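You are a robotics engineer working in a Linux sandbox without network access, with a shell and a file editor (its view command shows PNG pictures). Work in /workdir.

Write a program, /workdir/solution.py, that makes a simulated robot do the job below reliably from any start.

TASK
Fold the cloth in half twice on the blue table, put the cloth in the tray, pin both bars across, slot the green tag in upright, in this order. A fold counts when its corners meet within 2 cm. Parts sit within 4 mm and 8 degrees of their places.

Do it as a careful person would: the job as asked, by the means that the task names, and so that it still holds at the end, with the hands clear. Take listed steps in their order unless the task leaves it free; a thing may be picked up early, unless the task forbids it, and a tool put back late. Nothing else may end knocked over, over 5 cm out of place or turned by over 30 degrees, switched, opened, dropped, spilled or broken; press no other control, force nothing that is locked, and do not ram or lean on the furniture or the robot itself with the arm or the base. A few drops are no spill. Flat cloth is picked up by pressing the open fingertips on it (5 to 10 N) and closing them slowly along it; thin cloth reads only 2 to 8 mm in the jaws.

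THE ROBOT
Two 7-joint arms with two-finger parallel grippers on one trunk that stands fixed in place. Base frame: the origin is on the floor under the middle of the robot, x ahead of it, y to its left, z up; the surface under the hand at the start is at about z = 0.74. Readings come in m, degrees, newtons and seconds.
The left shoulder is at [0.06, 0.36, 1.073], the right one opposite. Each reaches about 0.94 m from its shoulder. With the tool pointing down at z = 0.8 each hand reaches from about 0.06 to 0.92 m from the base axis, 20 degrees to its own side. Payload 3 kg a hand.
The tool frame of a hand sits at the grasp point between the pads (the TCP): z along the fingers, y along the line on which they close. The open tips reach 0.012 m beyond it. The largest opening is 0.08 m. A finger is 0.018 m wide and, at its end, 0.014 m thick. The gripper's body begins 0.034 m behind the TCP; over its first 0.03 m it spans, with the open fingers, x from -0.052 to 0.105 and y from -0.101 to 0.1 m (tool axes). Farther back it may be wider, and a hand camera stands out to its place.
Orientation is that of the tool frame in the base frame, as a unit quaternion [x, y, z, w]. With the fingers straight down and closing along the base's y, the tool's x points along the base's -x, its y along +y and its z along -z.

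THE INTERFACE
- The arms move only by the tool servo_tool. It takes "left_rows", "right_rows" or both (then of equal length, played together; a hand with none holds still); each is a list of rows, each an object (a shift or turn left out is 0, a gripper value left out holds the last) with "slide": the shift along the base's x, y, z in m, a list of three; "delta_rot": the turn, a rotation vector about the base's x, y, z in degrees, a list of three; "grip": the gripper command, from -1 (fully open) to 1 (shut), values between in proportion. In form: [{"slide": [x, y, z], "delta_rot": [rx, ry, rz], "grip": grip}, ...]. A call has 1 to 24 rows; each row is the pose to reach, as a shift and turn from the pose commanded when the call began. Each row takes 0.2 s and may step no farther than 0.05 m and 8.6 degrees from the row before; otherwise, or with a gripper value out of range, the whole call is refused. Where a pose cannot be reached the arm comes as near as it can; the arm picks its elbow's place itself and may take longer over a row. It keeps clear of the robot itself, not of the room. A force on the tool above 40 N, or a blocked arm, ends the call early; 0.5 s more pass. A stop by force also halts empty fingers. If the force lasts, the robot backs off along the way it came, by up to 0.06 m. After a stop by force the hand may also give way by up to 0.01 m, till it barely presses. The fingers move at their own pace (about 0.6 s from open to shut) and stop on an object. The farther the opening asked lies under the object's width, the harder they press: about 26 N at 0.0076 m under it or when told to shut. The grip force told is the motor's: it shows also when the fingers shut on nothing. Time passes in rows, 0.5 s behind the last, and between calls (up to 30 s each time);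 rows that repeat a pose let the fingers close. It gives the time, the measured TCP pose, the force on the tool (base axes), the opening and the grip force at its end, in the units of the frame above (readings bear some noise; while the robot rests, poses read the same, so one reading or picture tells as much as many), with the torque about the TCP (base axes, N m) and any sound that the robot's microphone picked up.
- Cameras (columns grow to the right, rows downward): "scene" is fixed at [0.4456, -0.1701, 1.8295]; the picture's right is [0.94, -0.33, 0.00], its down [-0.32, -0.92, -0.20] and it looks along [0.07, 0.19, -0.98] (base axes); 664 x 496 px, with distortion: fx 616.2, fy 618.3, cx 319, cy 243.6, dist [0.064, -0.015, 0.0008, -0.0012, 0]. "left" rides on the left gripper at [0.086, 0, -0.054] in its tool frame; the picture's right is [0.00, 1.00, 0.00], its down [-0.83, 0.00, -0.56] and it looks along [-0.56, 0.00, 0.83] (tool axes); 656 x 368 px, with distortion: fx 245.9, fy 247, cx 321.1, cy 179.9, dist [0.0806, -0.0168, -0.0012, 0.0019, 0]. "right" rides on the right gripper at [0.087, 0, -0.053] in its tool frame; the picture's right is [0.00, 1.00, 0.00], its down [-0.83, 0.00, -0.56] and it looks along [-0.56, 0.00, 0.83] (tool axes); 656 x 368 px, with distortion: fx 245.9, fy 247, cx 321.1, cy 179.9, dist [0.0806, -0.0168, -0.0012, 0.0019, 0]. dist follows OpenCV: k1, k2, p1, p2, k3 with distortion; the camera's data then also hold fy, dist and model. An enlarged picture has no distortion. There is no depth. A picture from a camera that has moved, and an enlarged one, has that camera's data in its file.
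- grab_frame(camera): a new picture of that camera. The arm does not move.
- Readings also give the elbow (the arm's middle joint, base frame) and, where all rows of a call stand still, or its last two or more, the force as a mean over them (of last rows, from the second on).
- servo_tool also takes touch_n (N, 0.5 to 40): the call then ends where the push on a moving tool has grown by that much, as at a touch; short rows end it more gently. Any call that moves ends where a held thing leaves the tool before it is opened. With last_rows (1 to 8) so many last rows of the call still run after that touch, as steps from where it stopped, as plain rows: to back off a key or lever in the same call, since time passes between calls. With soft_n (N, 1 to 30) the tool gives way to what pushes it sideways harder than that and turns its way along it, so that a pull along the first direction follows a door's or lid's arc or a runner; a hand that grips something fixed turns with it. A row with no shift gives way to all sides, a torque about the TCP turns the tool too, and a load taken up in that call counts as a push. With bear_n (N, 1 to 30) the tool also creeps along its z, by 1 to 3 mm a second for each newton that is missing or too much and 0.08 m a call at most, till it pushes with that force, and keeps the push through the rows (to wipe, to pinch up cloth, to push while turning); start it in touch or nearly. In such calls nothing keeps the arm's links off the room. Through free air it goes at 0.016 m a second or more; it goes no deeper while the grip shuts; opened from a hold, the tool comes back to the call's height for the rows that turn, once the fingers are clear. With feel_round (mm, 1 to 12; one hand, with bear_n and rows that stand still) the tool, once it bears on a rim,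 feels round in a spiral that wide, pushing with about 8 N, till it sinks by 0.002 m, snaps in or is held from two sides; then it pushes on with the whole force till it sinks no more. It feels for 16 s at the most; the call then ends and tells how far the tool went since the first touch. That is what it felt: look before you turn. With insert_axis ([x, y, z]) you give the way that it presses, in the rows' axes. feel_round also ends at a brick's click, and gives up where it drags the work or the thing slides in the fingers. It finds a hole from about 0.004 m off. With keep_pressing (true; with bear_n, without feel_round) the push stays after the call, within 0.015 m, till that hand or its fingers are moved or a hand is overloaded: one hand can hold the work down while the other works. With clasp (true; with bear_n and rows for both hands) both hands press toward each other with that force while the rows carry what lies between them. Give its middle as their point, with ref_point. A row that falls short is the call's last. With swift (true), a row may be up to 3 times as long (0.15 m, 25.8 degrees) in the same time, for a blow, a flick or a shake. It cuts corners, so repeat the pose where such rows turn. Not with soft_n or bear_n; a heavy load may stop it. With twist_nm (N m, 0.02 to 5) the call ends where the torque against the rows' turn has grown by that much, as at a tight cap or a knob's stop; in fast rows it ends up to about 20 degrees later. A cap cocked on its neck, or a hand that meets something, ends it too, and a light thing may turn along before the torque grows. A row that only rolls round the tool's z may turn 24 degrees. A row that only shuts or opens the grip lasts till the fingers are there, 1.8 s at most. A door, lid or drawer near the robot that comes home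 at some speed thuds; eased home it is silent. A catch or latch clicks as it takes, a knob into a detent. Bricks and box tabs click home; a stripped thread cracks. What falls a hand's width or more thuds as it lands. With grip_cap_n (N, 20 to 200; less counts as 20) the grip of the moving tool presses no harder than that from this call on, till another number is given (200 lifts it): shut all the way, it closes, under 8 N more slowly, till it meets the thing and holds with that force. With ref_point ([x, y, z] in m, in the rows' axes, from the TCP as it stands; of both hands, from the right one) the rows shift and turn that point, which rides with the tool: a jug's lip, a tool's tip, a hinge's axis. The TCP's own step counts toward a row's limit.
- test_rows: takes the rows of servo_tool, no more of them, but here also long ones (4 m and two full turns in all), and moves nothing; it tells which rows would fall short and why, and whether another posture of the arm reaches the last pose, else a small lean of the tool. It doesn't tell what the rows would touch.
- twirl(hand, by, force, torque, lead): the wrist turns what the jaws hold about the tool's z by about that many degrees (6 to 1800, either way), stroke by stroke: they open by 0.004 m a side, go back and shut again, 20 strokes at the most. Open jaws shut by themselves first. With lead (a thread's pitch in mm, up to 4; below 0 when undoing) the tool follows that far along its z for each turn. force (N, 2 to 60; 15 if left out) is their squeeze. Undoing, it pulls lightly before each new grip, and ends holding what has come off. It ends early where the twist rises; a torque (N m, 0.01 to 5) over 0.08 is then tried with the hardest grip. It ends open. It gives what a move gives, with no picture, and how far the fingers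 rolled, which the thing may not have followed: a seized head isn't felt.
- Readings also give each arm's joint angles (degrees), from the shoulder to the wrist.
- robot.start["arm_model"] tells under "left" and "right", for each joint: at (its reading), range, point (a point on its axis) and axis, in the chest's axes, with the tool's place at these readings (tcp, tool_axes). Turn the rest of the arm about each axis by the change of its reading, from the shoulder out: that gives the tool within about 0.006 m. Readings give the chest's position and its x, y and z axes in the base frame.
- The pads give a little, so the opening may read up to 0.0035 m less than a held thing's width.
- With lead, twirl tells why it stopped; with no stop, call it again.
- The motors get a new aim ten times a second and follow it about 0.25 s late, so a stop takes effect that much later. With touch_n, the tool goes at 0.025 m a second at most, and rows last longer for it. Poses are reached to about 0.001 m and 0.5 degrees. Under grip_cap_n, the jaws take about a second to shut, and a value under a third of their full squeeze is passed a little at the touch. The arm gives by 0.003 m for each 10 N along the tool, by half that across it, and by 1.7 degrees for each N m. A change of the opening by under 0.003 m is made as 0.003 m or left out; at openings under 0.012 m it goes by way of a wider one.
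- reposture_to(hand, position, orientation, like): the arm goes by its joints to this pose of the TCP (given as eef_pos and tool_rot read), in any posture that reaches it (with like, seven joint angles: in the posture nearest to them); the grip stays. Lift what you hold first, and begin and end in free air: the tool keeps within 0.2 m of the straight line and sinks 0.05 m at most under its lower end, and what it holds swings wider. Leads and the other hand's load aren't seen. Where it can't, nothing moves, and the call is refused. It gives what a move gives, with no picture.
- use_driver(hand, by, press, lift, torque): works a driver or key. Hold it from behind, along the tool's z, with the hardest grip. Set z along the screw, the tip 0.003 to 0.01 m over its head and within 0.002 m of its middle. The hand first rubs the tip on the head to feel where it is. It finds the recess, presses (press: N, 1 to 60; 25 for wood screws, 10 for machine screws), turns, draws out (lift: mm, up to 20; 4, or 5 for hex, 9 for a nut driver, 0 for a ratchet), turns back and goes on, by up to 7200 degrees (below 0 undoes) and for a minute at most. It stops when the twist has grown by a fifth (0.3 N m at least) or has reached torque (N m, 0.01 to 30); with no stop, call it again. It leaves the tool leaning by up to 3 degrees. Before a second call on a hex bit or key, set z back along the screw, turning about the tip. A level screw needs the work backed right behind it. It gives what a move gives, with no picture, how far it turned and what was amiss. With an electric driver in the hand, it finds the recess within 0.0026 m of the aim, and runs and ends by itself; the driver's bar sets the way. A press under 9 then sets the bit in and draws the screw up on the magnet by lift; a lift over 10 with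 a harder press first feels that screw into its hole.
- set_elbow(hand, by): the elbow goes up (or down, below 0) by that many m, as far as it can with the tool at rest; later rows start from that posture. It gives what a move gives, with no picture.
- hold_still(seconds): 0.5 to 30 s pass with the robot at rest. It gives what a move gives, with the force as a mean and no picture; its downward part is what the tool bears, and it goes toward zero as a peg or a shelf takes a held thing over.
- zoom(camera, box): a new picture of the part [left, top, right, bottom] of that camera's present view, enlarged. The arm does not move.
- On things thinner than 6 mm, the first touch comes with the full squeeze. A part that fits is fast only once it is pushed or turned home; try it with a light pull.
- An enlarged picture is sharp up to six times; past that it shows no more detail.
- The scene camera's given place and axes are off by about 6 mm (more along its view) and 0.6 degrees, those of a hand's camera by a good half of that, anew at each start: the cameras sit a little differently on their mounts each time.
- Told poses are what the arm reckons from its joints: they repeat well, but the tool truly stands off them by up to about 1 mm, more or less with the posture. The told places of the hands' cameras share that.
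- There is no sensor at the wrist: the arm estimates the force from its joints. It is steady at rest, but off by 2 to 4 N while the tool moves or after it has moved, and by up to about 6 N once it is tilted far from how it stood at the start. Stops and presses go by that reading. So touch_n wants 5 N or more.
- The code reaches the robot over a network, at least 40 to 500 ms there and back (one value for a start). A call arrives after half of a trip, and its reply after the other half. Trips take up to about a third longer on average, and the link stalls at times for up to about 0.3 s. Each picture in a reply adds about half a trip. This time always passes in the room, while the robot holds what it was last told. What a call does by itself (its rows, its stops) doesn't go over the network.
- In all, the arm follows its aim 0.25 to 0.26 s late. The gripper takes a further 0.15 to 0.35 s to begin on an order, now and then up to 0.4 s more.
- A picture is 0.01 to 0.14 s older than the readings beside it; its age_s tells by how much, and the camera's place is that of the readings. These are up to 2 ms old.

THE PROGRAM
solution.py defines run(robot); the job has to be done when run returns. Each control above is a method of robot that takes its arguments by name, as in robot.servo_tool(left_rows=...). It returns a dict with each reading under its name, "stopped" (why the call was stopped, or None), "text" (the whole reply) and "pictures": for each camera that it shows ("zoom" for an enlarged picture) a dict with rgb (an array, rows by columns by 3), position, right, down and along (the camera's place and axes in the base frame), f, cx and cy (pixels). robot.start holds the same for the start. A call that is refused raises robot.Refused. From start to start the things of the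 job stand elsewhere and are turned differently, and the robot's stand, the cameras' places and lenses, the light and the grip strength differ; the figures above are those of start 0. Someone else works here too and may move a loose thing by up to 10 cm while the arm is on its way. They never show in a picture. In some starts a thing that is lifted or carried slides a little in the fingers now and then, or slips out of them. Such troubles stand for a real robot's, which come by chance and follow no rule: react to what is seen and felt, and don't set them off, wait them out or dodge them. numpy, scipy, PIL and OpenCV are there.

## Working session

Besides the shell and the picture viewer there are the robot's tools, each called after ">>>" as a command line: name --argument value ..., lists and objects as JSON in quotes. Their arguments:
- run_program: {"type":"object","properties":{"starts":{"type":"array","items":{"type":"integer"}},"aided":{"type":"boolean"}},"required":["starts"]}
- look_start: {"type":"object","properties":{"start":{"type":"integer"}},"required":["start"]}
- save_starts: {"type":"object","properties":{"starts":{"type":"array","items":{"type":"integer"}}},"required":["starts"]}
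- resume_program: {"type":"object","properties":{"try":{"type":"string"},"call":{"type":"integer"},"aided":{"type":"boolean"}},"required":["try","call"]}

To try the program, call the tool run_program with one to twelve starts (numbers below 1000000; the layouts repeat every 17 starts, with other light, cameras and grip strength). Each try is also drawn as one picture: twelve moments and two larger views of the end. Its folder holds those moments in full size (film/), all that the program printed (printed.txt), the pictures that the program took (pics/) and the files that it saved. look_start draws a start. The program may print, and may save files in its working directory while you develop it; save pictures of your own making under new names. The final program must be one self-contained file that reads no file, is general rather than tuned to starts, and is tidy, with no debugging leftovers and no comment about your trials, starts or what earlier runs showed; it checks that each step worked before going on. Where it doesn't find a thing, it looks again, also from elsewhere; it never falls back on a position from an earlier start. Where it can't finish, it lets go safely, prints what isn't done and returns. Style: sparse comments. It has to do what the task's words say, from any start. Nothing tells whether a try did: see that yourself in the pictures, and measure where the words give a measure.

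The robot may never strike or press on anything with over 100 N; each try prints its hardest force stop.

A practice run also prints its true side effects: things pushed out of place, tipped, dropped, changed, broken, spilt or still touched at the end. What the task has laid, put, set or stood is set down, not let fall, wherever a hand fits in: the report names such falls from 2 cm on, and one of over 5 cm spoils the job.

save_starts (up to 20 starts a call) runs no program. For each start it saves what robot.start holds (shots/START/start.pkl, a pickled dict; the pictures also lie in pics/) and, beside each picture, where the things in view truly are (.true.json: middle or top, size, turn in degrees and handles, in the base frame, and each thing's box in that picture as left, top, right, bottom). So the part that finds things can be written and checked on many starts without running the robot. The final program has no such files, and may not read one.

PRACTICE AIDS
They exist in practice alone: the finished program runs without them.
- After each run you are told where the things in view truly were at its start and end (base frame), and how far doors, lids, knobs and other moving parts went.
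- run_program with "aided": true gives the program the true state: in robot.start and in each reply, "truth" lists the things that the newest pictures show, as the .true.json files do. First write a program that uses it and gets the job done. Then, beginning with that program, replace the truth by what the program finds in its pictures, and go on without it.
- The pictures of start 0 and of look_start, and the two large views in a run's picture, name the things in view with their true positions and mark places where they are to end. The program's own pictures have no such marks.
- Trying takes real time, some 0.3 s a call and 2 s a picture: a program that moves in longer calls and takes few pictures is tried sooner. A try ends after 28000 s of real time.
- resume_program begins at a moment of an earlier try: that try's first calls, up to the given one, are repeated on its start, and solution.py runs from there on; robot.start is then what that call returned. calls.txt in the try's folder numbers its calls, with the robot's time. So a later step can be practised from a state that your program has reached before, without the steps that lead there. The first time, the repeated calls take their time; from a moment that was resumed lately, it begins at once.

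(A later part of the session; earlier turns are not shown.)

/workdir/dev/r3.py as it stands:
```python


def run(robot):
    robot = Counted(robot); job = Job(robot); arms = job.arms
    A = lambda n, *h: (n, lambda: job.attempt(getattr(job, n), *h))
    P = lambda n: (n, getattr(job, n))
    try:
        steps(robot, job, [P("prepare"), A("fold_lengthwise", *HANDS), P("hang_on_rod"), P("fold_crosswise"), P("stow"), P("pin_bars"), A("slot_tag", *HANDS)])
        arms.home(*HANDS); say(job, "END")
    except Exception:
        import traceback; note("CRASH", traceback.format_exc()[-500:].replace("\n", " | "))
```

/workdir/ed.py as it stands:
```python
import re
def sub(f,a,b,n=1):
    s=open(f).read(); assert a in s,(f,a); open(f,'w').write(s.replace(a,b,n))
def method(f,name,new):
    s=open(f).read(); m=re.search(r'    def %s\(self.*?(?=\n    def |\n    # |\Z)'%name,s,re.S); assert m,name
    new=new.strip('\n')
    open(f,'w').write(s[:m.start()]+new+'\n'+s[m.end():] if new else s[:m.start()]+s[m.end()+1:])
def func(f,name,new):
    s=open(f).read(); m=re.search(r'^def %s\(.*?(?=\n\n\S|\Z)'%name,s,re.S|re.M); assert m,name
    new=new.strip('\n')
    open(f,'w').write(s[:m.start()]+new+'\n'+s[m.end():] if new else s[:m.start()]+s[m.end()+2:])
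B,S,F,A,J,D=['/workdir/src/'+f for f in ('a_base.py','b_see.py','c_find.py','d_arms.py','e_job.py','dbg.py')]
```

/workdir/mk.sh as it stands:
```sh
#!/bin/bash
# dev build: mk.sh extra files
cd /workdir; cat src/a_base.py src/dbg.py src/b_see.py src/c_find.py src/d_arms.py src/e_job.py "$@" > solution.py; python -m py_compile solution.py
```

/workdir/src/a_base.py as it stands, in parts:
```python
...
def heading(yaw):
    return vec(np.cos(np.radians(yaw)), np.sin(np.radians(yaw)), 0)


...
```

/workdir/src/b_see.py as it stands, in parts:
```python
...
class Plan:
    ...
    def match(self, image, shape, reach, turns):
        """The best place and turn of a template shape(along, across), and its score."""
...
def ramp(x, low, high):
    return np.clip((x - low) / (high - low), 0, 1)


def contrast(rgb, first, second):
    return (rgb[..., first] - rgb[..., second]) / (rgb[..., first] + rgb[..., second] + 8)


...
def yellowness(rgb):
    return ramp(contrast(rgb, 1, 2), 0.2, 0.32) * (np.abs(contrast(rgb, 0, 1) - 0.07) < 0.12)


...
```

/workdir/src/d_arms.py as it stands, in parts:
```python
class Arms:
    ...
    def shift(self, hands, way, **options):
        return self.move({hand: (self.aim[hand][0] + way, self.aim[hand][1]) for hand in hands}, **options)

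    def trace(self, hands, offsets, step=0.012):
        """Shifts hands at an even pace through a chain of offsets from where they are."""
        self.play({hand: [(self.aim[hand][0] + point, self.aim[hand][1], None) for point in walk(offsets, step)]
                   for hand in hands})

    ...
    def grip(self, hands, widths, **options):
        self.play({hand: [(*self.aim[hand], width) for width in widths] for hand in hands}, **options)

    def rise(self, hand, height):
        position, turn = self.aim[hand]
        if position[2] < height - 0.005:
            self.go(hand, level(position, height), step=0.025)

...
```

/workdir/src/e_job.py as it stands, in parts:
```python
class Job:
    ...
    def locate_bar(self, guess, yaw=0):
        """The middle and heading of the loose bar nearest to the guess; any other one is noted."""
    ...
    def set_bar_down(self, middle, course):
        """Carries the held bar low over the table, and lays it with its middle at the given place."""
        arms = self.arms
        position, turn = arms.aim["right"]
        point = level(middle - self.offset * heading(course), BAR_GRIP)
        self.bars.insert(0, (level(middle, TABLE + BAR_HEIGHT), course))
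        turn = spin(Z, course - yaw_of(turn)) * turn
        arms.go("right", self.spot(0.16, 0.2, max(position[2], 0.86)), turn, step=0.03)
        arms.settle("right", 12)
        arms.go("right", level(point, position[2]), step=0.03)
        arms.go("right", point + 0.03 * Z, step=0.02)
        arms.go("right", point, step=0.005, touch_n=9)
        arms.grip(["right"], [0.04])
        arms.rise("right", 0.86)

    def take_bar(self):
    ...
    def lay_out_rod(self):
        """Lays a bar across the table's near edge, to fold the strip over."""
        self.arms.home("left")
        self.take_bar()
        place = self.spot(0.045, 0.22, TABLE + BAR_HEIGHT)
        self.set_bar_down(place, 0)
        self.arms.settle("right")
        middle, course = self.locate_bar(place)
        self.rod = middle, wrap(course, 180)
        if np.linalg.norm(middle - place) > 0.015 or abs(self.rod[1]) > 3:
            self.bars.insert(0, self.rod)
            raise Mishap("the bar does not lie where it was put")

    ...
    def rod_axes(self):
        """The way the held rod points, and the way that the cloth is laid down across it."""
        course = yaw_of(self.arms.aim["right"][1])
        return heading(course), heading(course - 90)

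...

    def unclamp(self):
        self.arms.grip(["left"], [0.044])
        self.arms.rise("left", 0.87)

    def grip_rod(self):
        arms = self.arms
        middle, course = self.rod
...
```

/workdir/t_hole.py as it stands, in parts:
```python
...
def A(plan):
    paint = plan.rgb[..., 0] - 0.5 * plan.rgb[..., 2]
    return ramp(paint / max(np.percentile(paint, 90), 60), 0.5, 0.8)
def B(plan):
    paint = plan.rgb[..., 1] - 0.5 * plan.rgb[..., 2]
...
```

```bash
cd /workdir && grep -n -B12 -A32 "robot's body" runs/095_start25/log.txt | cut -c1-170 | head -70
```

```text
84- 101.8   pic 012_r
85- 101.8   hole score 0.5
86- 101.8 in hand [ 1.5  -0.75  0.  ]
87- 101.8 HELD keeper bar [85.9  0.7 -6.2] yaw 0.3 tilt 0 [0.74, 0.756]
88- 103.6   mv r [ 686.3 -294.6  794.4] w21.6 F[ 1 -2 -4] J[  2  37   3 109   7  32 -82] 
89- 106.3   mv r [ 509.1 -199.4  860.5] w21.6 F[ 2  0 -3] J[ 41  10 -20 146   3  19  19] 
90- 108.2   mv r [ 509.  -198.9  860.1] w21.6 F[ 1 -1 -3] J[  3  10  15 146 -12  20  30] STOP settle
91- 110.6   mv r [ 306.9 -179.   794. ] w21.6 F[ 1  0 -1] J[ 31   8  -9 166 -70   1  92] 
92- 111.4   mv r [ 307.4 -178.9  784.1] w21.6 F[-1  0  0] J[ 34  12 -12 163 -80   0 102] 
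93- 113.3   mv r [ 307.9 -178.9  754.7] w21.6 F[-1 -2  0] J[ -13   23   32  157 -102   14  118] 
94- 114.5   mv r [ 308.1 -179.1  754.7] w39.5 F[-1 -1  0] J[ -13   23   32  157 -102   14  118] 
95- 115.7   mv r [ 307.  -179.7  809.9] w39.5 F[ 0  0 -1] J[-17   4  40 168 -63   6  84] STOP out of reach
96: 115.7 STOP ["right hand out of reach, approached as far as the arm can: row 3 (row 3: the arm would meet the robot's body; short by 0.008 m and 0.0 degrees)"] [[-17.2
97- 115.7 MISHAP lay_out_rod out of reach
98- 117.1   mv r [ 307.1 -179.5  810. ] w51.5 F[ 1  0 -1] J[-17   4  40 168 -63   6  85] 
99- 120.4   mv r [ 307.1 -179.   879.1] w51.5 F[ 1  0 -1] J[ 76 -26 -52 172 -52  29  73] 
100- 121.6   mv r [ 306.7 -179.7  879.6] w51.5 F[1 0 0] J[ 63 -22 -36 174 -40  24  65] STOP settle
101- 122.4   mv l [ 419.7  504.3 1047.8] w80.1 F[-1  0 -1] J[-20 -27  -2 149  -1  58 -21] 
102- 123.8   mv r [ 378.9 -179.4  958.3] w79.5 F[ 1 -1 -1] J[ 72 -26 -46 156 -21  50  45] 
103- 123.8   pic 013_r
104- 123.8 bar 0.28
105- 123.8   hole score 0.49
106- 123.8   hole score 0.46
107- 123.8 ERR bar [ 1.2 -0.4] -0.1
108- 123.8 grip 0.0 0.085
109- 125.7   mv r [ 309.3 -179.7  824.4] w33.3 F[ 1 -1  0] J[ 63  -2 -37 172 -43   6  70] 
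110- 127.1   mv r [ 309.3 -179.1  779.7] w33.3 F[1 0 0] J[ 65  14 -36 169 -43  -8  73] 
111- 128.9   mv r [ 309.2 -179.4  754.8] w33.3 F[ 1 -1  0] J[ 65  23 -35 167 -41 -14  74] 
112- 130.1   mv r [ 309.2 -179.3  754.9] w21.6 F[1 0 0] J[ 65  22 -35 167 -41 -14  74] 
113- 130.1   pic 014_r
114- 130.1   hole score 0.46
115- 130.1 in hand [ 0.25 -0.5  -0.  ]
116- 130.1 HELD keeper bar [83.8  0.5 -6.9] yaw 0.1 tilt 0 [0.74, 0.756]
117- 132.6   mv r [ 309.9 -179.1  795. ] w21.6 F[ 0  0 -2] J[ 64   8 -36 170 -42  -3  71] 
118- 135.5   mv r [ 508.9 -199.   860. ] w21.6 F[ 2 -1 -2] J[ 26  10  -6 146  -4  19  24] 
119- 138.6   mv r [ 308.6 -179.3  794. ] w21.6 F[ 0  0 -1] J[ 63   9 -36 170 -45  -3  73] 
120- 139.4   mv r [ 308.4 -179.4  784.4] w21.6 F[ 0 -1  0] J[ 64  12 -36 169 -45  -6  74] 
121- 141.5   mv r [ 309.6 -178.7  754.8] w21.6 F[1 0 1] J[ 66  23 -36 167 -42 -14  74] 
122- 142.7   mv r [ 309.6 -178.7  754.8] w39.5 F[ 1 -1  0] J[ 66  23 -36 167 -42 -14  74] 
123- 144.3   mv r [ 309.5 -179.2  859.6] w39.5 F[ 0  0 -1] J[ 62 -14 -35 173 -41  17  66] 
124- 145.2   mv r [ 308.8 -178.7  859.8] w39.5 F[ 0  0 -1] J[ 57 -14 -29 174 -37  16  63] STOP settle
125- 146.0   mv r [ 308.8 -178.4  879.8] w39.5 F[ 1 -1 -1] J[ 59 -20 -32 174 -37  23  63] 
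126- 147.4   mv r [ 379.6 -178.8  958. ] w79.5 F[ 0 -1 -1] J[ 67 -24 -41 156 -17  48  42] 
127- 147.4   pic 015_r
128- 147.4 bar 0.28
```

```bash
cd /workdir && python3 - <<'EOF'
from ed import *
sub(F,'''    paint = plan.rgb[..., 0] - 0.5 * plan.rgb[..., 2]
    place, _, score = plan.match(ramp(paint / max(np.percentile(paint, 90), 60), 0.5, 0.8), shape, 0.009, [0])
''','''    light = plan.rgb[..., 1] / max(np.percentile(plan.rgb[..., 1] * yellowness(plan.rgb), 85), 60)
    face = ramp(light, 0.65, 0.9) * ramp(contrast(plan.rgb, 1, 2), 0.1, 0.2)
    place, _, score = plan.match(face, shape, 0.009, [0])
''')
method(J,'unclamp','''
    def unclamp(self):
        self.arms.grip(["left"], [0.044])
        self.arms.rise("left", 0.87)
        self.arms.shift(["left"], 0.07 * self.rod_axes()[0])
''')
sub(J,'''        arms.grip(["right"], [0.04])
        arms.rise("right", 0.86)
''','''        arms.grip(["right"], [0.04])
        arms.trace(["right"], [0.025 * Z, 0.06 * heading(course) + 0.105 * Z], 0.025)
''')
sub(J,"middle, course = self.locate_bar(place)","middle, course = self.locate_bar(place - 0.02 * X)")
EOF
./mk.sh dev/r3.py
```

```text
(no output)
```

>>> run_program --starts '[51,52,53,54,55,57,58,59,60,61,65,66]' --aided true

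```text
start 51: the program ran to its end; ended at 522 s after 234 calls; force stops 0; side effects: none; picture: runs/096_start51/film.png
truly, at the start (base frame, m): cloth middle [0.53, -0.129, 0.741], its own corners [[0.395, 0.058, 0.741], [0.396, -0.302, 0.742], [0.656, -0.311, 0.741], [0.655, 0.049, 0.741]], 100% lying open; blue table top [0.649, 0.315, 0.74], turned -90.0 degrees; tray top [0.545, 0.215, 0.744], turned -90.0 degrees; keeper bar middle [0.703, -0.179, 0.748], turned -86.0 degrees; keeper bar middle [0.805, -0.166, 0.748], turned -99.0 degrees; green tag middle [0.705, 0.03, 0.78], turned -90.0 degrees; tray middle [0.539, 0.215, 0.767], turned -90.0 degrees; red tag middle [0.765, 0.03, 0.78], turned -90.0 degrees; swatch pad middle [0.6, 0.415, 0.752], turned -180.0 degrees; binding roll middle [0.46, 0.415, 0.756], turned 90.0 degrees; leaflet middle [0.843, 0.325, 0.873], turned -90.0 degrees; label roll middle [0.89, -0.205, 0.76], turned 90.0 degrees; label roll middle [0.898, -0.28, 0.76], turned 90.0 degrees; label roll middle [0.898, -0.13, 0.76], turned 90.0 degrees
truly, at the end (base frame, m): cloth middle [0.561, 0.211, 0.75], its own corners [[0.467, 0.272, 0.745], [0.481, 0.265, 0.746], [0.486, 0.273, 0.745], [0.479, 0.277, 0.75]], 28% lying open; blue table top [0.649, 0.315, 0.74], turned -90.0 degrees; tray top [0.545, 0.215, 0.744], turned -90.0 degrees; keeper bar middle [0.495, 0.215, 0.783], turned -90.0 degrees; keeper bar middle [0.596, 0.215, 0.783], turned -90.0 degrees; green tag middle [0.409, 0.216, 0.779], turned -90.0 degrees; binding roll middle [0.46, 0.415, 0.756], turned 90.0 degrees; brown mailer right front ear middle [0.428, 0.582, 0.741], turned to -0.0 degrees (shut 90.0, open 0.0); brown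 mailer right inner wall middle [0.52, 0.514, 0.741], turned to 0.0 degrees (shut 90.0, open 0.0); brown mailer right wall top middle [0.52, 0.545, 0.741], turned to 0.0 degrees (shut 90.0, open 0.0); brown mailer right outer wall middle [0.52, 0.578, 0.741], turned to 0.0 degrees (shut 90.0, open 0.0); swatch pad middle [0.6, 0.415, 0.752], turned -180.0 degrees; blue t-shirt middle [0.464, -0.744, 0.786], its own corners (two of the hem, then the upper outer ends) [[0.562, -0.786, 0.742], [0.53, -0.768, 0.741], [0.561, -0.704, 0.77], [0.56, -0.718, 0.744]], the middle of its top edge [0.405, -0.723, 0.819], 13% lying open; brown mailer front wall middle [0.427, 0.71, 0.741], turned to 0.0 degrees (shut 90.0, open 0.0); brown mailer right back ear middle [0.612, 0.582, 0.741], turned to 0.0 degrees (shut 90.0, open 0.0); brown mailer middle [0.52, 0.71, 0.741], turned -90.0 degrees
truly, parts that move: brown mailer right inner wall turns from 90 (shut) to 0 (open) degrees: 0 at the start, 0 to 0 on the way, 0 at the end; brown mailer right wall top turns from 90 (shut) to 0 (open) degrees: 0 at the start, 0 to 0 on the way, 0 at the end; brown mailer right outer wall turns from 90 (shut) to 0 (open) degrees: 0 at the start, 0 to 0 on the way, 0 at the end; brown mailer right back ear turns from 90 (shut) to 0 (open) degrees: 0 at the start, 0 to 0 on the way, 0 at the end; brown mailer back wall turns from 90 (shut) to 0 (open) degrees: -0 at the start, -0 to -0 on the way, -0 at the end; brown mailer right lid wing turns from 90 (shut) to 0 (open) degrees: 0 at the start, 0 to 0 on the way, 0 at the end; brown mailer right front ear turns from 90 (shut) to 0 (open) degrees: -0 at the start, -0 to -0 on the way, -0 at the end; brown mailer front wall turns from 90 (shut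) to 0 (open) degrees: 0 at the start, 0 to 0 on the way, 0 at the end

start 52: the program ran to its end; ended at 340 s after 174 calls; force stops 0; side effects: ks bar is still touched; picture: runs/096_start52/film.png
truly, at the start (base frame, m): cloth middle [0.53, -0.129, 0.741], its own corners [[0.395, 0.058, 0.741], [0.396, -0.302, 0.742], [0.656, -0.311, 0.741], [0.655, 0.049, 0.741]], 100% lying open; blue table top [0.649, 0.315, 0.74], turned -90.0 degrees; tray top [0.545, 0.215, 0.744], turned -90.0 degrees; keeper bar middle [0.702, -0.175, 0.748], turned -90.0 degrees; keeper bar middle [0.801, -0.192, 0.748], turned -79.0 degrees; green tag middle [0.705, 0.03, 0.78], turned -90.0 degrees; tray middle [0.539, 0.215, 0.767], turned -90.0 degrees; swatch pad middle [0.6, 0.415, 0.752], turned -180.0 degrees; leaflet middle [0.843, 0.325, 0.873], turned -90.0 degrees; brown mailer right inner wall middle [0.52, 0.513, 0.741], turned to 0.0 degrees (shut 90.0, open 0.0); red tag middle [0.765, 0.03, 0.78], turned -90.0 degrees; brown mailer right wall top middle [0.52, 0.545, 0.741], turned to 0.0 degrees (shut 90.0, open 0.0); brown mailer right back ear middle [0.612, 0.582, 0.741], turned to 0.0 degrees (shut 90.0, open 0.0); brown mailer right outer wall middle [0.52, 0.577, 0.741], turned to 0.0 degrees (shut 90.0, open 0.0); brown mailer right lid wing middle [0.706, 0.597, 0.741], turned to 0.0 degrees (shut 90.0, open 0.0)
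truly, at the end (base frame, m): cloth middle [0.446, -0.078, 0.881], its own corners [[0.413, -0.014, 0.844], [0.457, -0.02, 0.756], [0.459, -0.036, 0.743], [0.415, -0.012, 0.866]], 10% lying open; blue table top [0.649, 0.315, 0.74], turned -90.0 degrees; tray top [0.545, 0.215, 0.744], turned -90.0 degrees; keeper bar middle [0.439, -0.134, 0.957], turned -90.0 degrees; keeper bar middle [0.801, -0.192, 0.748], turned -79.0 degrees; green tag middle [0.705, 0.03, 0.78], turned -90.0 degrees; tray middle [0.539, 0.215, 0.767], turned -90.0 degrees; red tag middle [0.765, 0.03, 0.78], turned -90.0 degrees
truly, parts that move: brown mailer right inner wall turns from 90 (shut) to 0 (open) degrees: 0 at the start, 0 to 0 on the way, 0 at the end; brown mailer right wall top turns from 90 (shut) to 0 (open) degrees: 0 at the start, 0 to 0 on the way, 0 at the end; brown mailer right back ear turns from 90 (shut) to 0 (open) degrees: 0 at the start, 0 to 0 on the way, 0 at the end; brown mailer right outer wall turns from 90 (shut) to 0 (open) degrees: 0 at the start, 0 to 0 on the way, 0 at the end; brown mailer right lid wing turns from 90 (shut) to 0 (open) degrees: 0 at the start, 0 to 0 on the way, 0 at the end; brown mailer front wall turns from 90 (shut) to 0 (open) degrees: 0 at the start, 0 to 0 on the way, 0 at the end; brown mailer back wall turns from 90 (shut) to 0 (open) degrees: -0 at the start, -0 to -0 on the way, -0 at the end; brown mailer right front ear turns from 90 (shut) to 0 (open) degrees: -0 at the start, -0 to -0 on the way, -0 at the end

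start 53: the program ran to its end; ended at 232 s after 109 calls; force stops 0; side effects: ks bar is still touched; picture: runs/096_start53/film.png
truly, at the start (base frame, m): cloth middle [0.58, -0.229, 0.741], its own corners [[0.445, -0.042, 0.741], [0.446, -0.402, 0.742], [0.706, -0.411, 0.741], [0.705, -0.051, 0.741]], 100% lying open; blue table top [0.699, 0.215, 0.74], turned -90.0 degrees; tray top [0.595, 0.115, 0.744], turned -90.0 degrees; keeper bar middle [0.741, -0.248, 0.748], turned -88.0 degrees; keeper bar middle [0.829, -0.295, 0.748], turned 100.0 degrees; green tag middle [0.755, -0.07, 0.78], turned -90.0 degrees; tray middle [0.589, 0.115, 0.767], turned -90.0 degrees; swatch pad middle [0.65, 0.315, 0.752], turned -180.0 degrees; binding roll middle [0.51, 0.315, 0.756], turned 90.0 degrees; leaflet middle [0.893, 0.225, 0.873], turned -90.0 degrees; brown mailer right inner wall middle [0.57, 0.414, 0.741], turned to 0.0 degrees (shut 90.0, open 0.0); brown mailer right wall top middle [0.57, 0.445, 0.741], turned to 0.0 degrees (shut 90.0, open 0.0); red tag middle [0.815, -0.07, 0.78], turned -90.0 degrees; brown mailer right outer wall middle [0.57, 0.478, 0.741], turned to 0.0 degrees (shut 90.0, open 0.0); brown mailer right back ear middle [0.662, 0.482, 0.741], turned to 0.0 degrees (shut 90.0, open 0.0)
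truly, at the end (base frame, m): cloth middle [0.541, -0.18, 0.764], its own corners [[0.471, -0.119, 0.744], [0.469, -0.136, 0.743], [0.472, -0.122, 0.741], [0.481, -0.117, 0.745]], 20% lying open; blue table top [0.699, 0.215, 0.74], turned -90.0 degrees; tray top [0.595, 0.115, 0.744], turned -90.0 degrees; keeper bar middle [0.566, -0.236, 0.804], turned -90.0 degrees; keeper bar middle [0.829, -0.295, 0.748], turned 100.0 degrees; green tag middle [0.755, -0.07, 0.78], turned -90.0 degrees; red tag middle [0.815, -0.07, 0.78], turned -90.0 degrees; tray middle [0.589, 0.115, 0.767], turned -90.0 degrees; label roll middle [0.94, -0.305, 0.76], turned 90.0 degrees; label roll middle [0.94, -0.155, 0.76], turned 90.0 degrees; label roll middle [0.948, -0.38, 0.76], turned 90.0 degrees; label roll middle [0.948, -0.23, 0.76], turned 90.0 degrees
truly, parts that move: brown mailer right inner wall turns from 90 (shut) to 0 (open) degrees: 0 at the start, 0 to 0 on the way, 0 at the end; brown mailer right wall top turns from 90 (shut) to 0 (open) degrees: 0 at the start, 0 to 0 on the way, 0 at the end; brown mailer right outer wall turns from 90 (shut) to 0 (open) degrees: 0 at the start, 0 to 0 on the way, 0 at the end; brown mailer right back ear turns from 90 (shut) to 0 (open) degrees: 0 at the start, 0 to 0 on the way, 0 at the end; brown mailer back wall turns from 90 (shut) to 0 (open) degrees: -0 at the start, -0 to -0 on the way, -0 at the end; brown mailer right front ear turns from 90 (shut) to 0 (open) degrees: -0 at the start, -0 to -0 on the way, -0 at the end

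start 54: the program ran to its end; ended at 520 s after 291 calls; force stops 0; side effects: none; picture: runs/096_start54/film.png
truly, at the start (base frame, m): cloth middle [0.554, -0.097, 0.741], its own corners [[0.432, 0.098, 0.741], [0.409, -0.261, 0.742], [0.667, -0.287, 0.741], [0.691, 0.072, 0.741]], 100% lying open; blue table top [0.699, 0.365, 0.74], turned -90.0 degrees; tray top [0.595, 0.265, 0.744], turned -90.0 degrees; keeper bar middle [0.845, -0.051, 0.748], turned 90.0 degrees; keeper bar middle [0.786, -0.096, 0.748], turned -88.0 degrees; green tag middle [0.755, 0.08, 0.78], turned -90.0 degrees; tray middle [0.589, 0.265, 0.767], turned -90.0 degrees; red tag middle [0.815, 0.08, 0.78], turned -90.0 degrees; swatch pad middle [0.65, 0.465, 0.752], turned -180.0 degrees; leaflet middle [0.893, 0.375, 0.873], turned -90.0 degrees; binding roll middle [0.51, 0.465, 0.756], turned 90.0 degrees
truly, at the end (base frame, m): cloth middle [0.583, 0.277, 0.755], its own corners [[0.513, 0.333, 0.747], [0.512, 0.324, 0.747], [0.516, 0.333, 0.745], [0.518, 0.336, 0.749]], 21% lying open; blue table top [0.699, 0.365, 0.74], turned -90.0 degrees; tray top [0.595, 0.265, 0.744], turned -90.0 degrees; keeper bar middle [0.864, 0.016, 0.748], turned 91.0 degrees; keeper bar middle [0.545, 0.265, 0.783], turned -90.0 degrees; green tag middle [0.755, 0.08, 0.78], turned -90.0 degrees; label roll middle [0.948, -0.08, 0.76], turned 90.0 degrees; label roll middle [0.94, -0.005, 0.76], turned 90.0 degrees; label roll middle [0.94, -0.155, 0.76], turned 90.0 degrees; red tag middle [0.815, 0.08, 0.78], turned -90.0 degrees; label roll middle [0.948, -0.23, 0.76], turned 90.0 degrees; binding roll middle [0.51, 0.465, 0.756], turned 90.0 degrees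; brown mailer right front ear middle [0.478, 0.632, 0.741], turned to -0.0 degrees (shut 90.0, open 0.0); brown mailer right inner wall middle [0.57, 0.564, 0.741], turned to 0.0 degrees (shut 90.0, open 0.0); brown mailer right wall top middle [0.57, 0.595, 0.741], turned to 0.0 degrees (shut 90.0, open 0.0); brown mailer right outer wall middle [0.57, 0.628, 0.741], turned to 0.0 degrees (shut 90.0, open 0.0)
truly, parts that move: brown mailer right inner wall turns from 90 (shut) to 0 (open) degrees: 0 at the start, 0 to 0 on the way, 0 at the end; brown mailer right wall top turns from 90 (shut) to 0 (open) degrees: 0 at the start, 0 to 0 on the way, 0 at the end; brown mailer right outer wall turns from 90 (shut) to 0 (open) degrees: 0 at the start, 0 to 0 on the way, 0 at the end; brown mailer right back ear turns from 90 (shut) to 0 (open) degrees: 0 at the start, 0 to 0 on the way, 0 at the end; brown mailer right front ear turns from 90 (shut) to 0 (open) degrees: -0 at the start, -0 to -0 on the way, -0 at the end; brown mailer front wall turns from 90 (shut) to 0 (open) degrees: 0 at the start, 0 to 0 on the way, 0 at the end

start 55: the program ran to its end; ended at 254 s after 137 calls; force stops 0; side effects: ks bar is still touched; picture: runs/096_start55/film.png
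truly, at the start (base frame, m): cloth middle [0.523, -0.036, 0.741], its own corners [[0.398, 0.158, 0.741], [0.38, -0.202, 0.742], [0.639, -0.224, 0.741], [0.657, 0.135, 0.741]], 100% lying open; blue table top [0.649, 0.415, 0.74], turned -90.0 degrees; tray top [0.545, 0.315, 0.744], turned -90.0 degrees; keeper bar middle [0.705, -0.045, 0.748], turned -92.0 degrees; keeper bar middle [0.76, -0.064, 0.748], turned -92.0 degrees; green tag middle [0.705, 0.13, 0.78], turned -90.0 degrees; tray middle [0.539, 0.315, 0.767], turned -90.0 degrees; red tag middle [0.765, 0.13, 0.78], turned -90.0 degrees; swatch pad middle [0.6, 0.515, 0.752], turned -180.0 degrees; leaflet middle [0.843, 0.425, 0.873], turned -90.0 degrees; binding roll middle [0.46, 0.515, 0.756], turned 90.0 degrees; label roll middle [0.89, -0.105, 0.76], turned 90.0 degrees; label roll middle [0.898, -0.18, 0.76], turned 90.0 degrees; label roll middle [0.898, -0.03, 0.76], turned 90.0 degrees; label roll middle [0.89, 0.045, 0.76], turned 90.0 degrees
truly, at the end (base frame, m): cloth middle [0.446, 0.02, 0.887], its own corners [[0.418, 0.074, 0.812], [0.455, 0.071, 0.784], [0.462, 0.066, 0.769], [0.419, 0.084, 0.834]], 11% lying open; blue table top [0.649, 0.415, 0.74], turned -90.0 degrees; tray top [0.545, 0.315, 0.744], turned -90.0 degrees; keeper bar middle [0.442, -0.034, 0.956], turned -90.0 degrees; keeper bar middle [0.76, -0.064, 0.748], turned -92.0 degrees; green tag middle [0.705, 0.13, 0.78], turned -90.0 degrees; tray middle [0.539, 0.315, 0.767], turned -90.0 degrees; red tag middle [0.765, 0.13, 0.78], turned -90.0 degrees; binding roll middle [0.46, 0.515, 0.756], turned 90.0 degrees; swatch pad middle [0.6, 0.515, 0.752], turned -180.0 degrees
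truly, parts that move: brown mailer right inner wall turns from 90 (shut) to 0 (open) degrees: 0 at the start, 0 to 0 on the way, 0 at the end; brown mailer right wall top turns from 90 (shut) to 0 (open) degrees: 0 at the start, 0 to 0 on the way, 0 at the end; brown mailer right outer wall turns from 90 (shut) to 0 (open) degrees: 0 at the start, 0 to 0 on the way, 0 at the end; brown mailer right back ear turns from 90 (shut) to 0 (open) degrees: 0 at the start, 0 to 0 on the way, 0 at the end

start 57: the program ran to its end; ended at 584 s after 292 calls; force stops 0; side effects: none; picture: runs/096_start57/film.png
truly, at the start (base frame, m): cloth middle [0.506, -0.116, 0.741], its own corners [[0.37, 0.07, 0.741], [0.373, -0.29, 0.742], [0.633, -0.297, 0.741], [0.63, 0.062, 0.741]], 100% lying open; blue table top [0.649, 0.315, 0.74], turned -90.0 degrees; tray top [0.545, 0.215, 0.744], turned -90.0 degrees; keeper bar middle [0.694, -0.161, 0.748], turned -91.0 degrees; keeper bar middle [0.815, -0.198, 0.748], turned -94.0 degrees; green tag middle [0.705, 0.03, 0.78], turned -90.0 degrees; tray middle [0.539, 0.215, 0.767], turned -90.0 degrees; binding roll middle [0.46, 0.415, 0.756], turned 90.0 degrees; swatch pad middle [0.6, 0.415, 0.752], turned -180.0 degrees; red tag middle [0.765, 0.03, 0.78], turned -90.0 degrees; leaflet middle [0.843, 0.325, 0.873], turned -90.0 degrees; label roll middle [0.89, -0.205, 0.76], turned 90.0 degrees; brown mailer right inner wall middle [0.52, 0.514, 0.741], turned to 0.0 degrees (shut 90.0, open 0.0); label roll middle [0.898, -0.28, 0.76], turned 90.0 degrees
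truly, at the end (base frame, m): cloth middle [0.56, 0.23, 0.751], its own corners [[0.467, 0.287, 0.749], [0.477, 0.285, 0.747], [0.472, 0.283, 0.745], [0.484, 0.292, 0.749]], 27% lying open; blue table top [0.649, 0.315, 0.74], turned -90.0 degrees; tray top [0.546, 0.209, 0.744], turned -92.0 degrees; keeper bar middle [0.495, 0.21, 0.783], turned -92.0 degrees; keeper bar middle [0.596, 0.208, 0.783], turned -91.0 degrees; green tag middle [0.411, 0.213, 0.779], turned -92.0 degrees; binding roll middle [0.46, 0.415, 0.756], turned 90.0 degrees; brown mailer right front ear middle [0.428, 0.582, 0.741], turned to -0.0 degrees (shut 90.0, open 0.0); brown mailer right inner wall middle [0.52, 0.514, 0.741], turned to 0.0 degrees (shut 90.0, open 0.0); brown mailer right wall top middle [0.52, 0.545, 0.741], turned to 0.0 degrees (shut 90.0, open 0.0); brown mailer right outer wall middle [0.52, 0.578, 0.741], turned to 0.0 degrees (shut 90.0, open 0.0); swatch pad middle [0.6, 0.415, 0.752], turned -180.0 degrees; blue t-shirt middle [0.464, -0.744, 0.786], its own corners (two of the hem, then the upper outer ends) [[0.562, -0.786, 0.742], [0.53, -0.768, 0.741], [0.561, -0.704, 0.77], [0.56, -0.718, 0.744]], the middle of its top edge [0.405, -0.723, 0.819], 13% lying open; brown mailer front wall middle [0.427, 0.71, 0.741], turned to 0.0 degrees (shut 90.0, open 0.0); brown mailer right back ear middle [0.612, 0.582, 0.741], turned to 0.0 degrees (shut 90.0, open 0.0); brown mailer middle [0.52, 0.71, 0.741], turned -90.0 degrees
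truly, parts that move: brown mailer right inner wall turns from 90 (shut) to 0 (open) degrees: 0 at the start, 0 to 0 on the way, 0 at the end; brown mailer right front ear turns from 90 (shut) to 0 (open) degrees: -0 at the start, -0 to -0 on the way, -0 at the end; brown mailer right wall top turns from 90 (shut) to 0 (open) degrees: 0 at the start, 0 to 0 on the way, 0 at the end; brown mailer right outer wall turns from 90 (shut) to 0 (open) degrees: 0 at the start, 0 to 0 on the way, 0 at the end; brown mailer front wall turns from 90 (shut) to 0 (open) degrees: 0 at the start, 0 to 0 on the way, 0 at the end; brown mailer right back ear turns from 90 (shut) to 0 (open) degrees: 0 at the start, 0 to 0 on the way, 0 at the end; brown mailer back wall turns from 90 (shut) to 0 (open) degrees: -0 at the start, -0 to -0 on the way, -0 at the end; brown mailer right lid wing turns from 90 (shut) to 0 (open) degrees: 0 at the start, 0 to 0 on the way, 0 at the end

start 58: the program ran to its end; ended at 368 s after 187 calls; force stops 0; side effects: ks bar is still touched; ticking is still touched; picture: runs/096_start58/film.png
truly, at the start (base frame, m): cloth middle [0.512, -0.065, 0.741], its own corners [[0.366, 0.113, 0.741], [0.389, -0.246, 0.742], [0.649, -0.239, 0.741], [0.626, 0.12, 0.741]], 100% lying open; blue table top [0.649, 0.365, 0.74], turned -90.0 degrees; tray top [0.545, 0.265, 0.744], turned -90.0 degrees; keeper bar middle [0.821, -0.1, 0.748], turned -89.0 degrees; keeper bar middle [0.696, -0.148, 0.748], turned -88.0 degrees; green tag middle [0.705, 0.08, 0.78], turned -90.0 degrees; tray middle [0.539, 0.265, 0.767], turned -90.0 degrees; binding roll middle [0.46, 0.465, 0.756], turned 90.0 degrees; red tag middle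 [0.765, 0.08, 0.78], turned -90.0 degrees; swatch pad middle [0.6, 0.465, 0.752], turned -180.0 degrees; leaflet middle [0.843, 0.375, 0.873], turned -90.0 degrees; brown mailer right inner wall middle [0.52, 0.563, 0.741], turned to 0.0 degrees (shut 90.0, open 0.0)
truly, at the end (base frame, m): cloth middle [0.455, -0.019, 0.821], its own corners [[0.427, 0.04, 0.741], [0.448, 0.031, 0.742], [0.441, 0.029, 0.741], [0.425, 0.051, 0.749]], 10% lying open; blue table top [0.649, 0.365, 0.74], turned -90.0 degrees; tray top [0.545, 0.265, 0.744], turned -90.0 degrees; keeper bar middle [0.821, -0.1, 0.748], turned -89.0 degrees; keeper bar middle [0.455, -0.084, 0.887], turned -90.0 degrees; green tag middle [0.705, 0.08, 0.78], turned -90.0 degrees; tray middle [0.539, 0.265, 0.767], turned -90.0 degrees; red tag middle [0.765, 0.08, 0.78], turned -90.0 degrees
truly, parts that move: brown mailer right inner wall turns from 90 (shut) to 0 (open) degrees: 0 at the start, 0 to 0 on the way, 0 at the end; brown mailer right front ear turns from 90 (shut) to 0 (open) degrees: -0 at the start, -0 to -0 on the way, -0 at the end; brown mailer right wall top turns from 90 (shut) to 0 (open) degrees: 0 at the start, 0 to 0 on the way, 0 at the end; brown mailer right outer wall turns from 90 (shut) to 0 (open) degrees: 0 at the start, 0 to 0 on the way, 0 at the end; brown mailer right back ear turns from 90 (shut) to 0 (open) degrees: 0 at the start, 0 to 0 on the way, 0 at the end; brown mailer front wall turns from 90 (shut) to 0 (open) degrees: 0 at the start, 0 to 0 on the way, 0 at the end

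start 59: the program ran to its end; ended at 523 s after 261 calls; force stops 1, the hardest at 40 N; side effects: none; picture: runs/096_start59/film.png
truly, at the start (base frame, m): cloth middle [0.508, -0.187, 0.741], its own corners [[0.381, 0.005, 0.741], [0.367, -0.355, 0.742], [0.626, -0.374, 0.741], [0.64, -0.015, 0.741]], 100% lying open; blue table top [0.649, 0.265, 0.74], turned -90.0 degrees; tray top [0.545, 0.165, 0.744], turned -90.0 degrees; keeper bar middle [0.807, -0.222, 0.748], turned -88.0 degrees; keeper bar middle [0.74, -0.226, 0.748], turned -100.0 degrees; green tag middle [0.705, -0.02, 0.78], turned -90.0 degrees; leaflet middle [0.843, 0.275, 0.873], turned -90.0 degrees; tray middle [0.539, 0.165, 0.767], turned -90.0 degrees; red tag middle [0.765, -0.02, 0.78], turned -90.0 degrees; swatch pad middle [0.6, 0.365, 0.752], turned -180.0 degrees; label roll middle [0.89, -0.255, 0.76], turned 90.0 degrees; label roll middle [0.898, -0.33, 0.76], turned 90.0 degrees; label roll middle [0.898, -0.18, 0.76], turned 90.0 degrees; label roll middle [0.89, -0.105, 0.76], turned 90.0 degrees; brown mailer right inner wall middle [0.52, 0.463, 0.741], turned to 0.0 degrees (shut 90.0, open 0.0)
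truly, at the end (base frame, m): cloth middle [0.548, 0.176, 0.751], its own corners [[0.467, 0.237, 0.748], [0.459, 0.226, 0.747], [0.463, 0.236, 0.745], [0.469, 0.236, 0.75]], 26% lying open; blue table top [0.649, 0.265, 0.74], turned -90.0 degrees; tray top [0.545, 0.165, 0.744], turned -90.0 degrees; keeper bar middle [0.664, 0.015, 0.748], turned -125.0 degrees; keeper bar middle [0.495, 0.166, 0.783], turned -90.0 degrees; green tag middle [0.7, -0.02, 0.78], turned -90.0 degrees; red tag middle [0.765, -0.02, 0.78], turned -90.0 degrees; tray middle [0.539, 0.165, 0.767], turned -90.0 degrees; leaflet middle [0.843, 0.275, 0.873], turned -90.0 degrees; label roll middle [0.89, -0.105, 0.76], turned 90.0 degrees; brown mailer right front ear middle [0.428, 0.532, 0.741], turned to -0.0 degrees (shut 90.0, open 0.0); brown mailer right wall top middle [0.52, 0.495, 0.741], turned to 0.0 degrees (shut 90.0, open 0.0); brown mailer right outer wall middle [0.52, 0.527, 0.741], turned to 0.0 degrees (shut 90.0, open 0.0); brown mailer right inner wall middle [0.52, 0.463, 0.741], turned to 0.0 degrees (shut 90.0, open 0.0); binding roll middle [0.46, 0.365, 0.756], turned 90.0 degrees; label roll middle [0.898, -0.18, 0.76], turned 90.0 degrees
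truly, parts that move: brown mailer right inner wall turns from 90 (shut) to 0 (open) degrees: 0 at the start, 0 to 0 on the way, 0 at the end; brown mailer right front ear turns from 90 (shut) to 0 (open) degrees: -0 at the start, -0 to -0 on the way, -0 at the end; brown mailer right wall top turns from 90 (shut) to 0 (open) degrees: 0 at the start, 0 to 0 on the way, 0 at the end; brown mailer right outer wall turns from 90 (shut) to 0 (open) degrees: 0 at the start, 0 to 0 on the way, 0 at the end; brown mailer right back ear turns from 90 (shut) to 0 (open) degrees: 0 at the start, 0 to 0 on the way, 0 at the end; brown mailer back wall turns from 90 (shut) to 0 (open) degrees: -0 at the start, -0 to -0 on the way, -0 at the end; brown mailer right lid wing turns from 90 (shut) to 0 (open) degrees: 0 at the start, 0 to 0 on the way, 0 at the end; brown mailer lid turns from 90 (shut) to 0 (open) degrees: -0 at the start, -0 to -0 on the way, -0 at the end

start 60: the program ran to its end; ended at 403 s after 219 calls; force stops 0; side effects: ks bar is still touched; picture: runs/096_start60/film.png
truly, at the start (base frame, m): cloth middle [0.566, -0.136, 0.741], its own corners [[0.44, 0.057, 0.741], [0.424, -0.303, 0.742], [0.683, -0.323, 0.741], [0.699, 0.036, 0.741]], 100% lying open; blue table top [0.699, 0.315, 0.74], turned -90.0 degrees; tray top [0.595, 0.215, 0.744], turned -90.0 degrees; keeper bar middle [0.76, -0.18, 0.748], turned -87.0 degrees; keeper bar middle [0.876, -0.097, 0.748], turned -90.0 degrees; green tag middle [0.755, 0.03, 0.78], turned -90.0 degrees; tray middle [0.589, 0.215, 0.767], turned -90.0 degrees; swatch pad middle [0.65, 0.415, 0.752], turned -180.0 degrees; binding roll middle [0.51, 0.415, 0.756], turned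 90.0 degrees; leaflet middle [0.893, 0.325, 0.873], turned -90.0 degrees; red tag middle [0.815, 0.03, 0.78], turned -90.0 degrees; brown mailer right inner wall middle [0.57, 0.513, 0.741], turned to 0.0 degrees (shut 90.0, open 0.0); brown mailer right wall top middle [0.57, 0.545, 0.741], turned to 0.0 degrees (shut 90.0, open 0.0)
truly, at the end (base frame, m): cloth middle [0.505, -0.109, 0.887], its own corners [[0.495, -0.053, 0.798], [0.509, -0.059, 0.799], [0.522, -0.064, 0.785], [0.483, -0.036, 0.818]], 10% lying open; blue table top [0.699, 0.315, 0.74], turned -90.0 degrees; tray top [0.595, 0.215, 0.744], turned -90.0 degrees; keeper bar middle [0.502, -0.166, 0.955], turned -90.0 degrees; keeper bar middle [0.876, -0.097, 0.748], turned -90.0 degrees; green tag middle [0.755, 0.03, 0.78], turned -90.0 degrees; binding roll middle [0.51, 0.415, 0.756], turned 90.0 degrees; brown mailer right front ear middle [0.478, 0.582, 0.741], turned to -0.0 degrees (shut 90.0, open 0.0); brown mailer right inner wall middle [0.57, 0.513, 0.741], turned to 0.0 degrees (shut 90.0, open 0.0); brown mailer right wall top middle [0.57, 0.545, 0.741], turned to 0.0 degrees (shut 90.0, open 0.0); brown mailer right outer wall middle [0.57, 0.577, 0.741], turned to 0.0 degrees (shut 90.0, open 0.0); brown mailer front wall middle [0.477, 0.71, 0.741], turned to 0.0 degrees (shut 90.0, open 0.0); swatch pad middle [0.65, 0.415, 0.752], turned -180.0 degrees; brown mailer right back ear middle [0.662, 0.582, 0.741], turned to 0.0 degrees (shut 90.0, open 0.0); brown mailer middle [0.57, 0.71, 0.741], turned -90.0 degrees; brown mailer back wall middle [0.663, 0.71, 0.741], turned to -0.0 degrees (shut 90.0, open 0.0)
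truly, parts that move: brown mailer right inner wall turns from 90 (shut) to 0 (open) degrees: 0 at the start, 0 to 0 on the way, 0 at the end; brown mailer right wall top turns from 90 (shut) to 0 (open) degrees: 0 at the start, 0 to 0 on the way, 0 at the end; brown mailer right front ear turns from 90 (shut) to 0 (open) degrees: -0 at the start, -0 to -0 on the way, -0 at the end; brown mailer right outer wall turns from 90 (shut) to 0 (open) degrees: 0 at the start, 0 to 0 on the way, 0 at the end; brown mailer right back ear turns from 90 (shut) to 0 (open) degrees: 0 at the start, 0 to 0 on the way, 0 at the end; brown mailer back wall turns from 90 (shut) to 0 (open) degrees: -0 at the start, -0 to -0 on the way, -0 at the end; brown mailer front wall turns from 90 (shut) to 0 (open) degrees: 0 at the start, 0 to 0 on the way, 0 at the end

start 61: the program ran to its end; ended at 414 s after 258 calls; force stops 0; side effects: none; picture: runs/096_start61/film.png
truly, at the start (base frame, m): cloth middle [0.568, -0.076, 0.741], its own corners [[0.423, 0.103, 0.741], [0.443, -0.256, 0.742], [0.704, -0.25, 0.741], [0.684, 0.108, 0.741]], 100% lying open; blue table top [0.699, 0.365, 0.74], turned -90.0 degrees; tray top [0.595, 0.265, 0.744], turned -90.0 degrees; keeper bar middle [0.739, -0.153, 0.748], turned -88.0 degrees; keeper bar middle [0.849, -0.006, 0.748], turned -92.0 degrees; green tag middle [0.755, 0.08, 0.78], turned -90.0 degrees; tray middle [0.589, 0.265, 0.767], turned -90.0 degrees; binding roll middle [0.51, 0.465, 0.756], turned 90.0 degrees; swatch pad middle [0.65, 0.465, 0.752], turned -180.0 degrees; red tag middle [0.815, 0.08, 0.78], turned -90.0 degrees; leaflet middle [0.893, 0.375, 0.873], turned -90.0 degrees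; brown mailer right inner wall middle [0.57, 0.564, 0.741], turned to 0.0 degrees (shut 90.0, open 0.0); brown mailer right wall top middle [0.57, 0.595, 0.741], turned to 0.0 degrees (shut 90.0, open 0.0); brown mailer right outer wall middle [0.57, 0.628, 0.741], turned to 0.0 degrees (shut 90.0, open 0.0)
truly, at the end (base frame, m): cloth middle [0.605, 0.242, 0.753], its own corners [[0.526, 0.307, 0.748], [0.532, 0.305, 0.747], [0.534, 0.313, 0.745], [0.529, 0.313, 0.749]], 27% lying open; blue table top [0.699, 0.365, 0.74], turned -90.0 degrees; tray top [0.595, 0.264, 0.744], turned -90.0 degrees; keeper bar middle [0.545, 0.263, 0.783], turned -90.0 degrees; keeper bar middle [0.849, -0.006, 0.748], turned -92.0 degrees; green tag middle [0.755, 0.08, 0.78], turned -90.0 degrees; red tag middle [0.815, 0.08, 0.78], turned -90.0 degrees; label roll middle [0.94, -0.005, 0.76], turned 90.0 degrees; label roll middle [0.948, -0.08, 0.76], turned 90.0 degrees; label roll middle [0.94, -0.155, 0.76], turned 90.0 degrees; binding roll middle [0.51, 0.465, 0.756], turned 90.0 degrees; label roll middle [0.948, -0.23, 0.76], turned 90.0 degrees; brown mailer right front ear middle [0.478, 0.632, 0.741], turned to -0.0 degrees (shut 90.0, open 0.0); brown mailer right inner wall middle [0.57, 0.564, 0.741], turned to 0.0 degrees (shut 90.0, open 0.0); leaflet middle [0.893, 0.375, 0.873], turned -90.0 degrees; brown mailer right wall top middle [0.57, 0.595, 0.741], turned to 0.0 degrees (shut 90.0, open 0.0)
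truly, parts that move: brown mailer right inner wall turns from 90 (shut) to 0 (open) degrees: 0 at the start, 0 to 0 on the way, 0 at the end; brown mailer right wall top turns from 90 (shut) to 0 (open) degrees: 0 at the start, 0 to 0 on the way, 0 at the end; brown mailer right outer wall turns from 90 (shut) to 0 (open) degrees: 0 at the start, 0 to 0 on the way, 0 at the end; brown mailer right front ear turns from 90 (shut) to 0 (open) degrees: -0 at the start, -0 to -0 on the way, -0 at the end; brown mailer right back ear turns from 90 (shut) to 0 (open) degrees: 0 at the start, 0 to 0 on the way, 0 at the end; brown mailer front wall turns from 90 (shut) to 0 (open) degrees: 0 at the start, 0 to 0 on the way, 0 at the end

start 65: the program ran to its end; ended at 992 s after 536 calls; force stops 1, the hardest at 40 N; side effects: none; picture: runs/096_start65/film.png
truly, at the start (base frame, m): cloth middle [0.53, -0.129, 0.741], its own corners [[0.395, 0.058, 0.741], [0.396, -0.302, 0.742], [0.656, -0.311, 0.741], [0.655, 0.049, 0.741]], 100% lying open; blue table top [0.649, 0.315, 0.74], turned -90.0 degrees; tray top [0.545, 0.215, 0.744], turned -90.0 degrees; keeper bar middle [0.713, -0.155, 0.748], turned 91.0 degrees; keeper bar middle [0.816, -0.103, 0.748], turned -80.0 degrees; green tag middle [0.705, 0.03, 0.78], turned -90.0 degrees; tray middle [0.539, 0.215, 0.767], turned -90.0 degrees; red tag middle [0.765, 0.03, 0.78], turned -90.0 degrees; binding roll middle [0.46, 0.415, 0.756], turned 90.0 degrees; swatch pad middle [0.6, 0.415, 0.752], turned -180.0 degrees; label roll middle [0.89, -0.205, 0.76], turned 90.0 degrees; leaflet middle [0.843, 0.325, 0.873], turned -90.0 degrees; label roll middle [0.898, -0.28, 0.76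], turned 90.0 degrees; label roll middle [0.898, -0.13, 0.76], turned 90.0 degrees; label roll middle [0.89, -0.055, 0.76], turned 90.0 degrees
truly, at the end (base frame, m): cloth middle [0.574, 0.181, 0.751], its own corners [[0.489, 0.245, 0.748], [0.501, 0.25, 0.747], [0.493, 0.251, 0.745], [0.508, 0.248, 0.749]], 27% lying open; blue table top [0.649, 0.315, 0.74], turned -90.0 degrees; tray top [0.544, 0.206, 0.744], turned -89.0 degrees; keeper bar middle [0.495, 0.207, 0.783], turned 91.0 degrees; keeper bar middle [0.595, 0.206, 0.783], turned -89.0 degrees; green tag middle [0.62, -0.007, 0.742], turned -72.0 degrees; red tag middle [0.77, 0.03, 0.78], turned -90.0 degrees; tray middle [0.538, 0.206, 0.767], turned -89.0 degrees; label roll middle [0.89, -0.055, 0.76], turned 90.0 degrees; label roll middle [0.898, -0.13, 0.76], turned 90.0 degrees; blue t-shirt middle [0.464, -0.744, 0.786], its own corners (two of the hem, then the upper outer ends) [[0.562, -0.787, 0.742], [0.53, -0.768, 0.741], [0.561, -0.705, 0.77], [0.559, -0.718, 0.744]], the middle of its top edge [0.405, -0.723, 0.819], 13% lying open; label roll middle [0.898, -0.204, 0.76], turned 90.0 degrees; label roll middle [0.898, -0.28, 0.76], turned 90.0 degrees; leaflet middle [0.843, 0.325, 0.873], turned -90.0 degrees
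truly, parts that move: brown mailer right front ear turns from 90 (shut) to 0 (open) degrees: -0 at the start, -0 to -0 on the way, -0 at the end; brown mailer right inner wall turns from 90 (shut) to 0 (open) degrees: 0 at the start, 0 to 0 on the way, 0 at the end; brown mailer right wall top turns from 90 (shut) to 0 (open) degrees: 0 at the start, 0 to 0 on the way, 0 at the end; brown mailer right outer wall turns from 90 (shut) to 0 (open) degrees: 0 at the start, 0 to 0 on the way, 0 at the end; brown mailer front wall turns from 90 (shut) to 0 (open) degrees: 0 at the start, 0 to 0 on the way, 0 at the end; brown mailer right back ear turns from 90 (shut) to 0 (open) degrees: 0 at the start, 0 to 0 on the way, 0 at the end; brown mailer back wall turns from 90 (shut) to 0 (open) degrees: -0 at the start, -0 to -0 on the way, -0 at the end

start 66: the program ran to its end; ended at 606 s after 327 calls; force stops 1, the hardest at 40 N; side effects: none; picture: runs/096_start66/film.png
truly, at the start (base frame, m): cloth middle [0.515, -0.112, 0.741], its own corners [[0.381, 0.075, 0.741], [0.38, -0.285, 0.742], [0.64, -0.294, 0.741], [0.641, 0.065, 0.741]], 100% lying open; blue table top [0.649, 0.315, 0.74], turned -90.0 degrees; tray top [0.545, 0.215, 0.744], turned -90.0 degrees; keeper bar middle [0.759, -0.182, 0.748], turned -85.0 degrees; keeper bar middle [0.824, -0.206, 0.748], turned 93.0 degrees; green tag middle [0.705, 0.03, 0.78], turned -90.0 degrees; tray middle [0.539, 0.215, 0.767], turned -90.0 degrees; binding roll middle [0.46, 0.415, 0.756], turned 90.0 degrees; red tag middle [0.765, 0.03, 0.78], turned -90.0 degrees; swatch pad middle [0.6, 0.415, 0.752], turned -180.0 degrees; leaflet middle [0.843, 0.325, 0.873],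 turned -90.0 degrees
truly, at the end (base frame, m): cloth middle [0.544, 0.223, 0.75], its own corners [[0.451, 0.28, 0.748], [0.457, 0.271, 0.747], [0.455, 0.275, 0.745], [0.459, 0.28, 0.75]], 27% lying open; blue table top [0.649, 0.315, 0.74], turned -90.0 degrees; tray top [0.54, 0.213, 0.744], turned -89.0 degrees; keeper bar middle [0.491, 0.213, 0.783], turned -89.0 degrees; keeper bar middle [0.59, 0.213, 0.783], turned 91.0 degrees; green tag middle [0.404, 0.212, 0.779], turned -89.0 degrees; binding roll middle [0.46, 0.415, 0.756], turned 90.0 degrees; brown mailer right front ear middle [0.428, 0.582, 0.741], turned to -0.0 degrees (shut 90.0, open 0.0); brown mailer right inner wall middle [0.52, 0.513, 0.741], turned to 0.0 degrees (shut 90.0, open 0.0); brown mailer right wall top middle [0.52, 0.545, 0.741], turned to 0.0 degrees (shut 90.0, open 0.0); brown mailer right outer wall middle [0.52, 0.577, 0.741], turned to 0.0 degrees (shut 90.0, open 0.0); swatch pad middle [0.6, 0.415, 0.752], turned -180.0 degrees; blue t-shirt middle [0.464, -0.744, 0.786], its own corners (two of the hem, then the upper outer ends) [[0.562, -0.787, 0.742], [0.53, -0.768, 0.741], [0.561, -0.705, 0.77], [0.559, -0.718, 0.744]], the middle of its top edge [0.405, -0.723, 0.819], 13% lying open; brown mailer right back ear middle [0.612, 0.582, 0.741], turned to 0.0 degrees (shut 90.0, open 0.0); brown mailer middle [0.52, 0.71, 0.741], turned -90.0 degrees; brown mailer back wall middle [0.613, 0.71, 0.741], turned to -0.0 degrees (shut 90.0, open 0.0)
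truly, parts that move: brown mailer right front ear turns from 90 (shut) to 0 (open) degrees: -0 at the start, -0 to -0 on the way, -0 at the end; brown mailer right inner wall turns from 90 (shut) to 0 (open) degrees: 0 at the start, 0 to 0 on the way, 0 at the end; brown mailer right wall top turns from 90 (shut) to 0 (open) degrees: 0 at the start, 0 to 0 on the way, 0 at the end; brown mailer right outer wall turns from 90 (shut) to 0 (open) degrees: 0 at the start, 0 to 0 on the way, 0 at the end; brown mailer right back ear turns from 90 (shut) to 0 (open) degrees: 0 at the start, 0 to 0 on the way, 0 at the end; brown mailer back wall turns from 90 (shut) to 0 (open) degrees: -0 at the start, -0 to -0 on the way, -0 at the end; brown mailer right lid wing turns from 90 (shut) to 0 (open) degrees: 0 at the start, 0 to 0 on the way, 0 at the end
```

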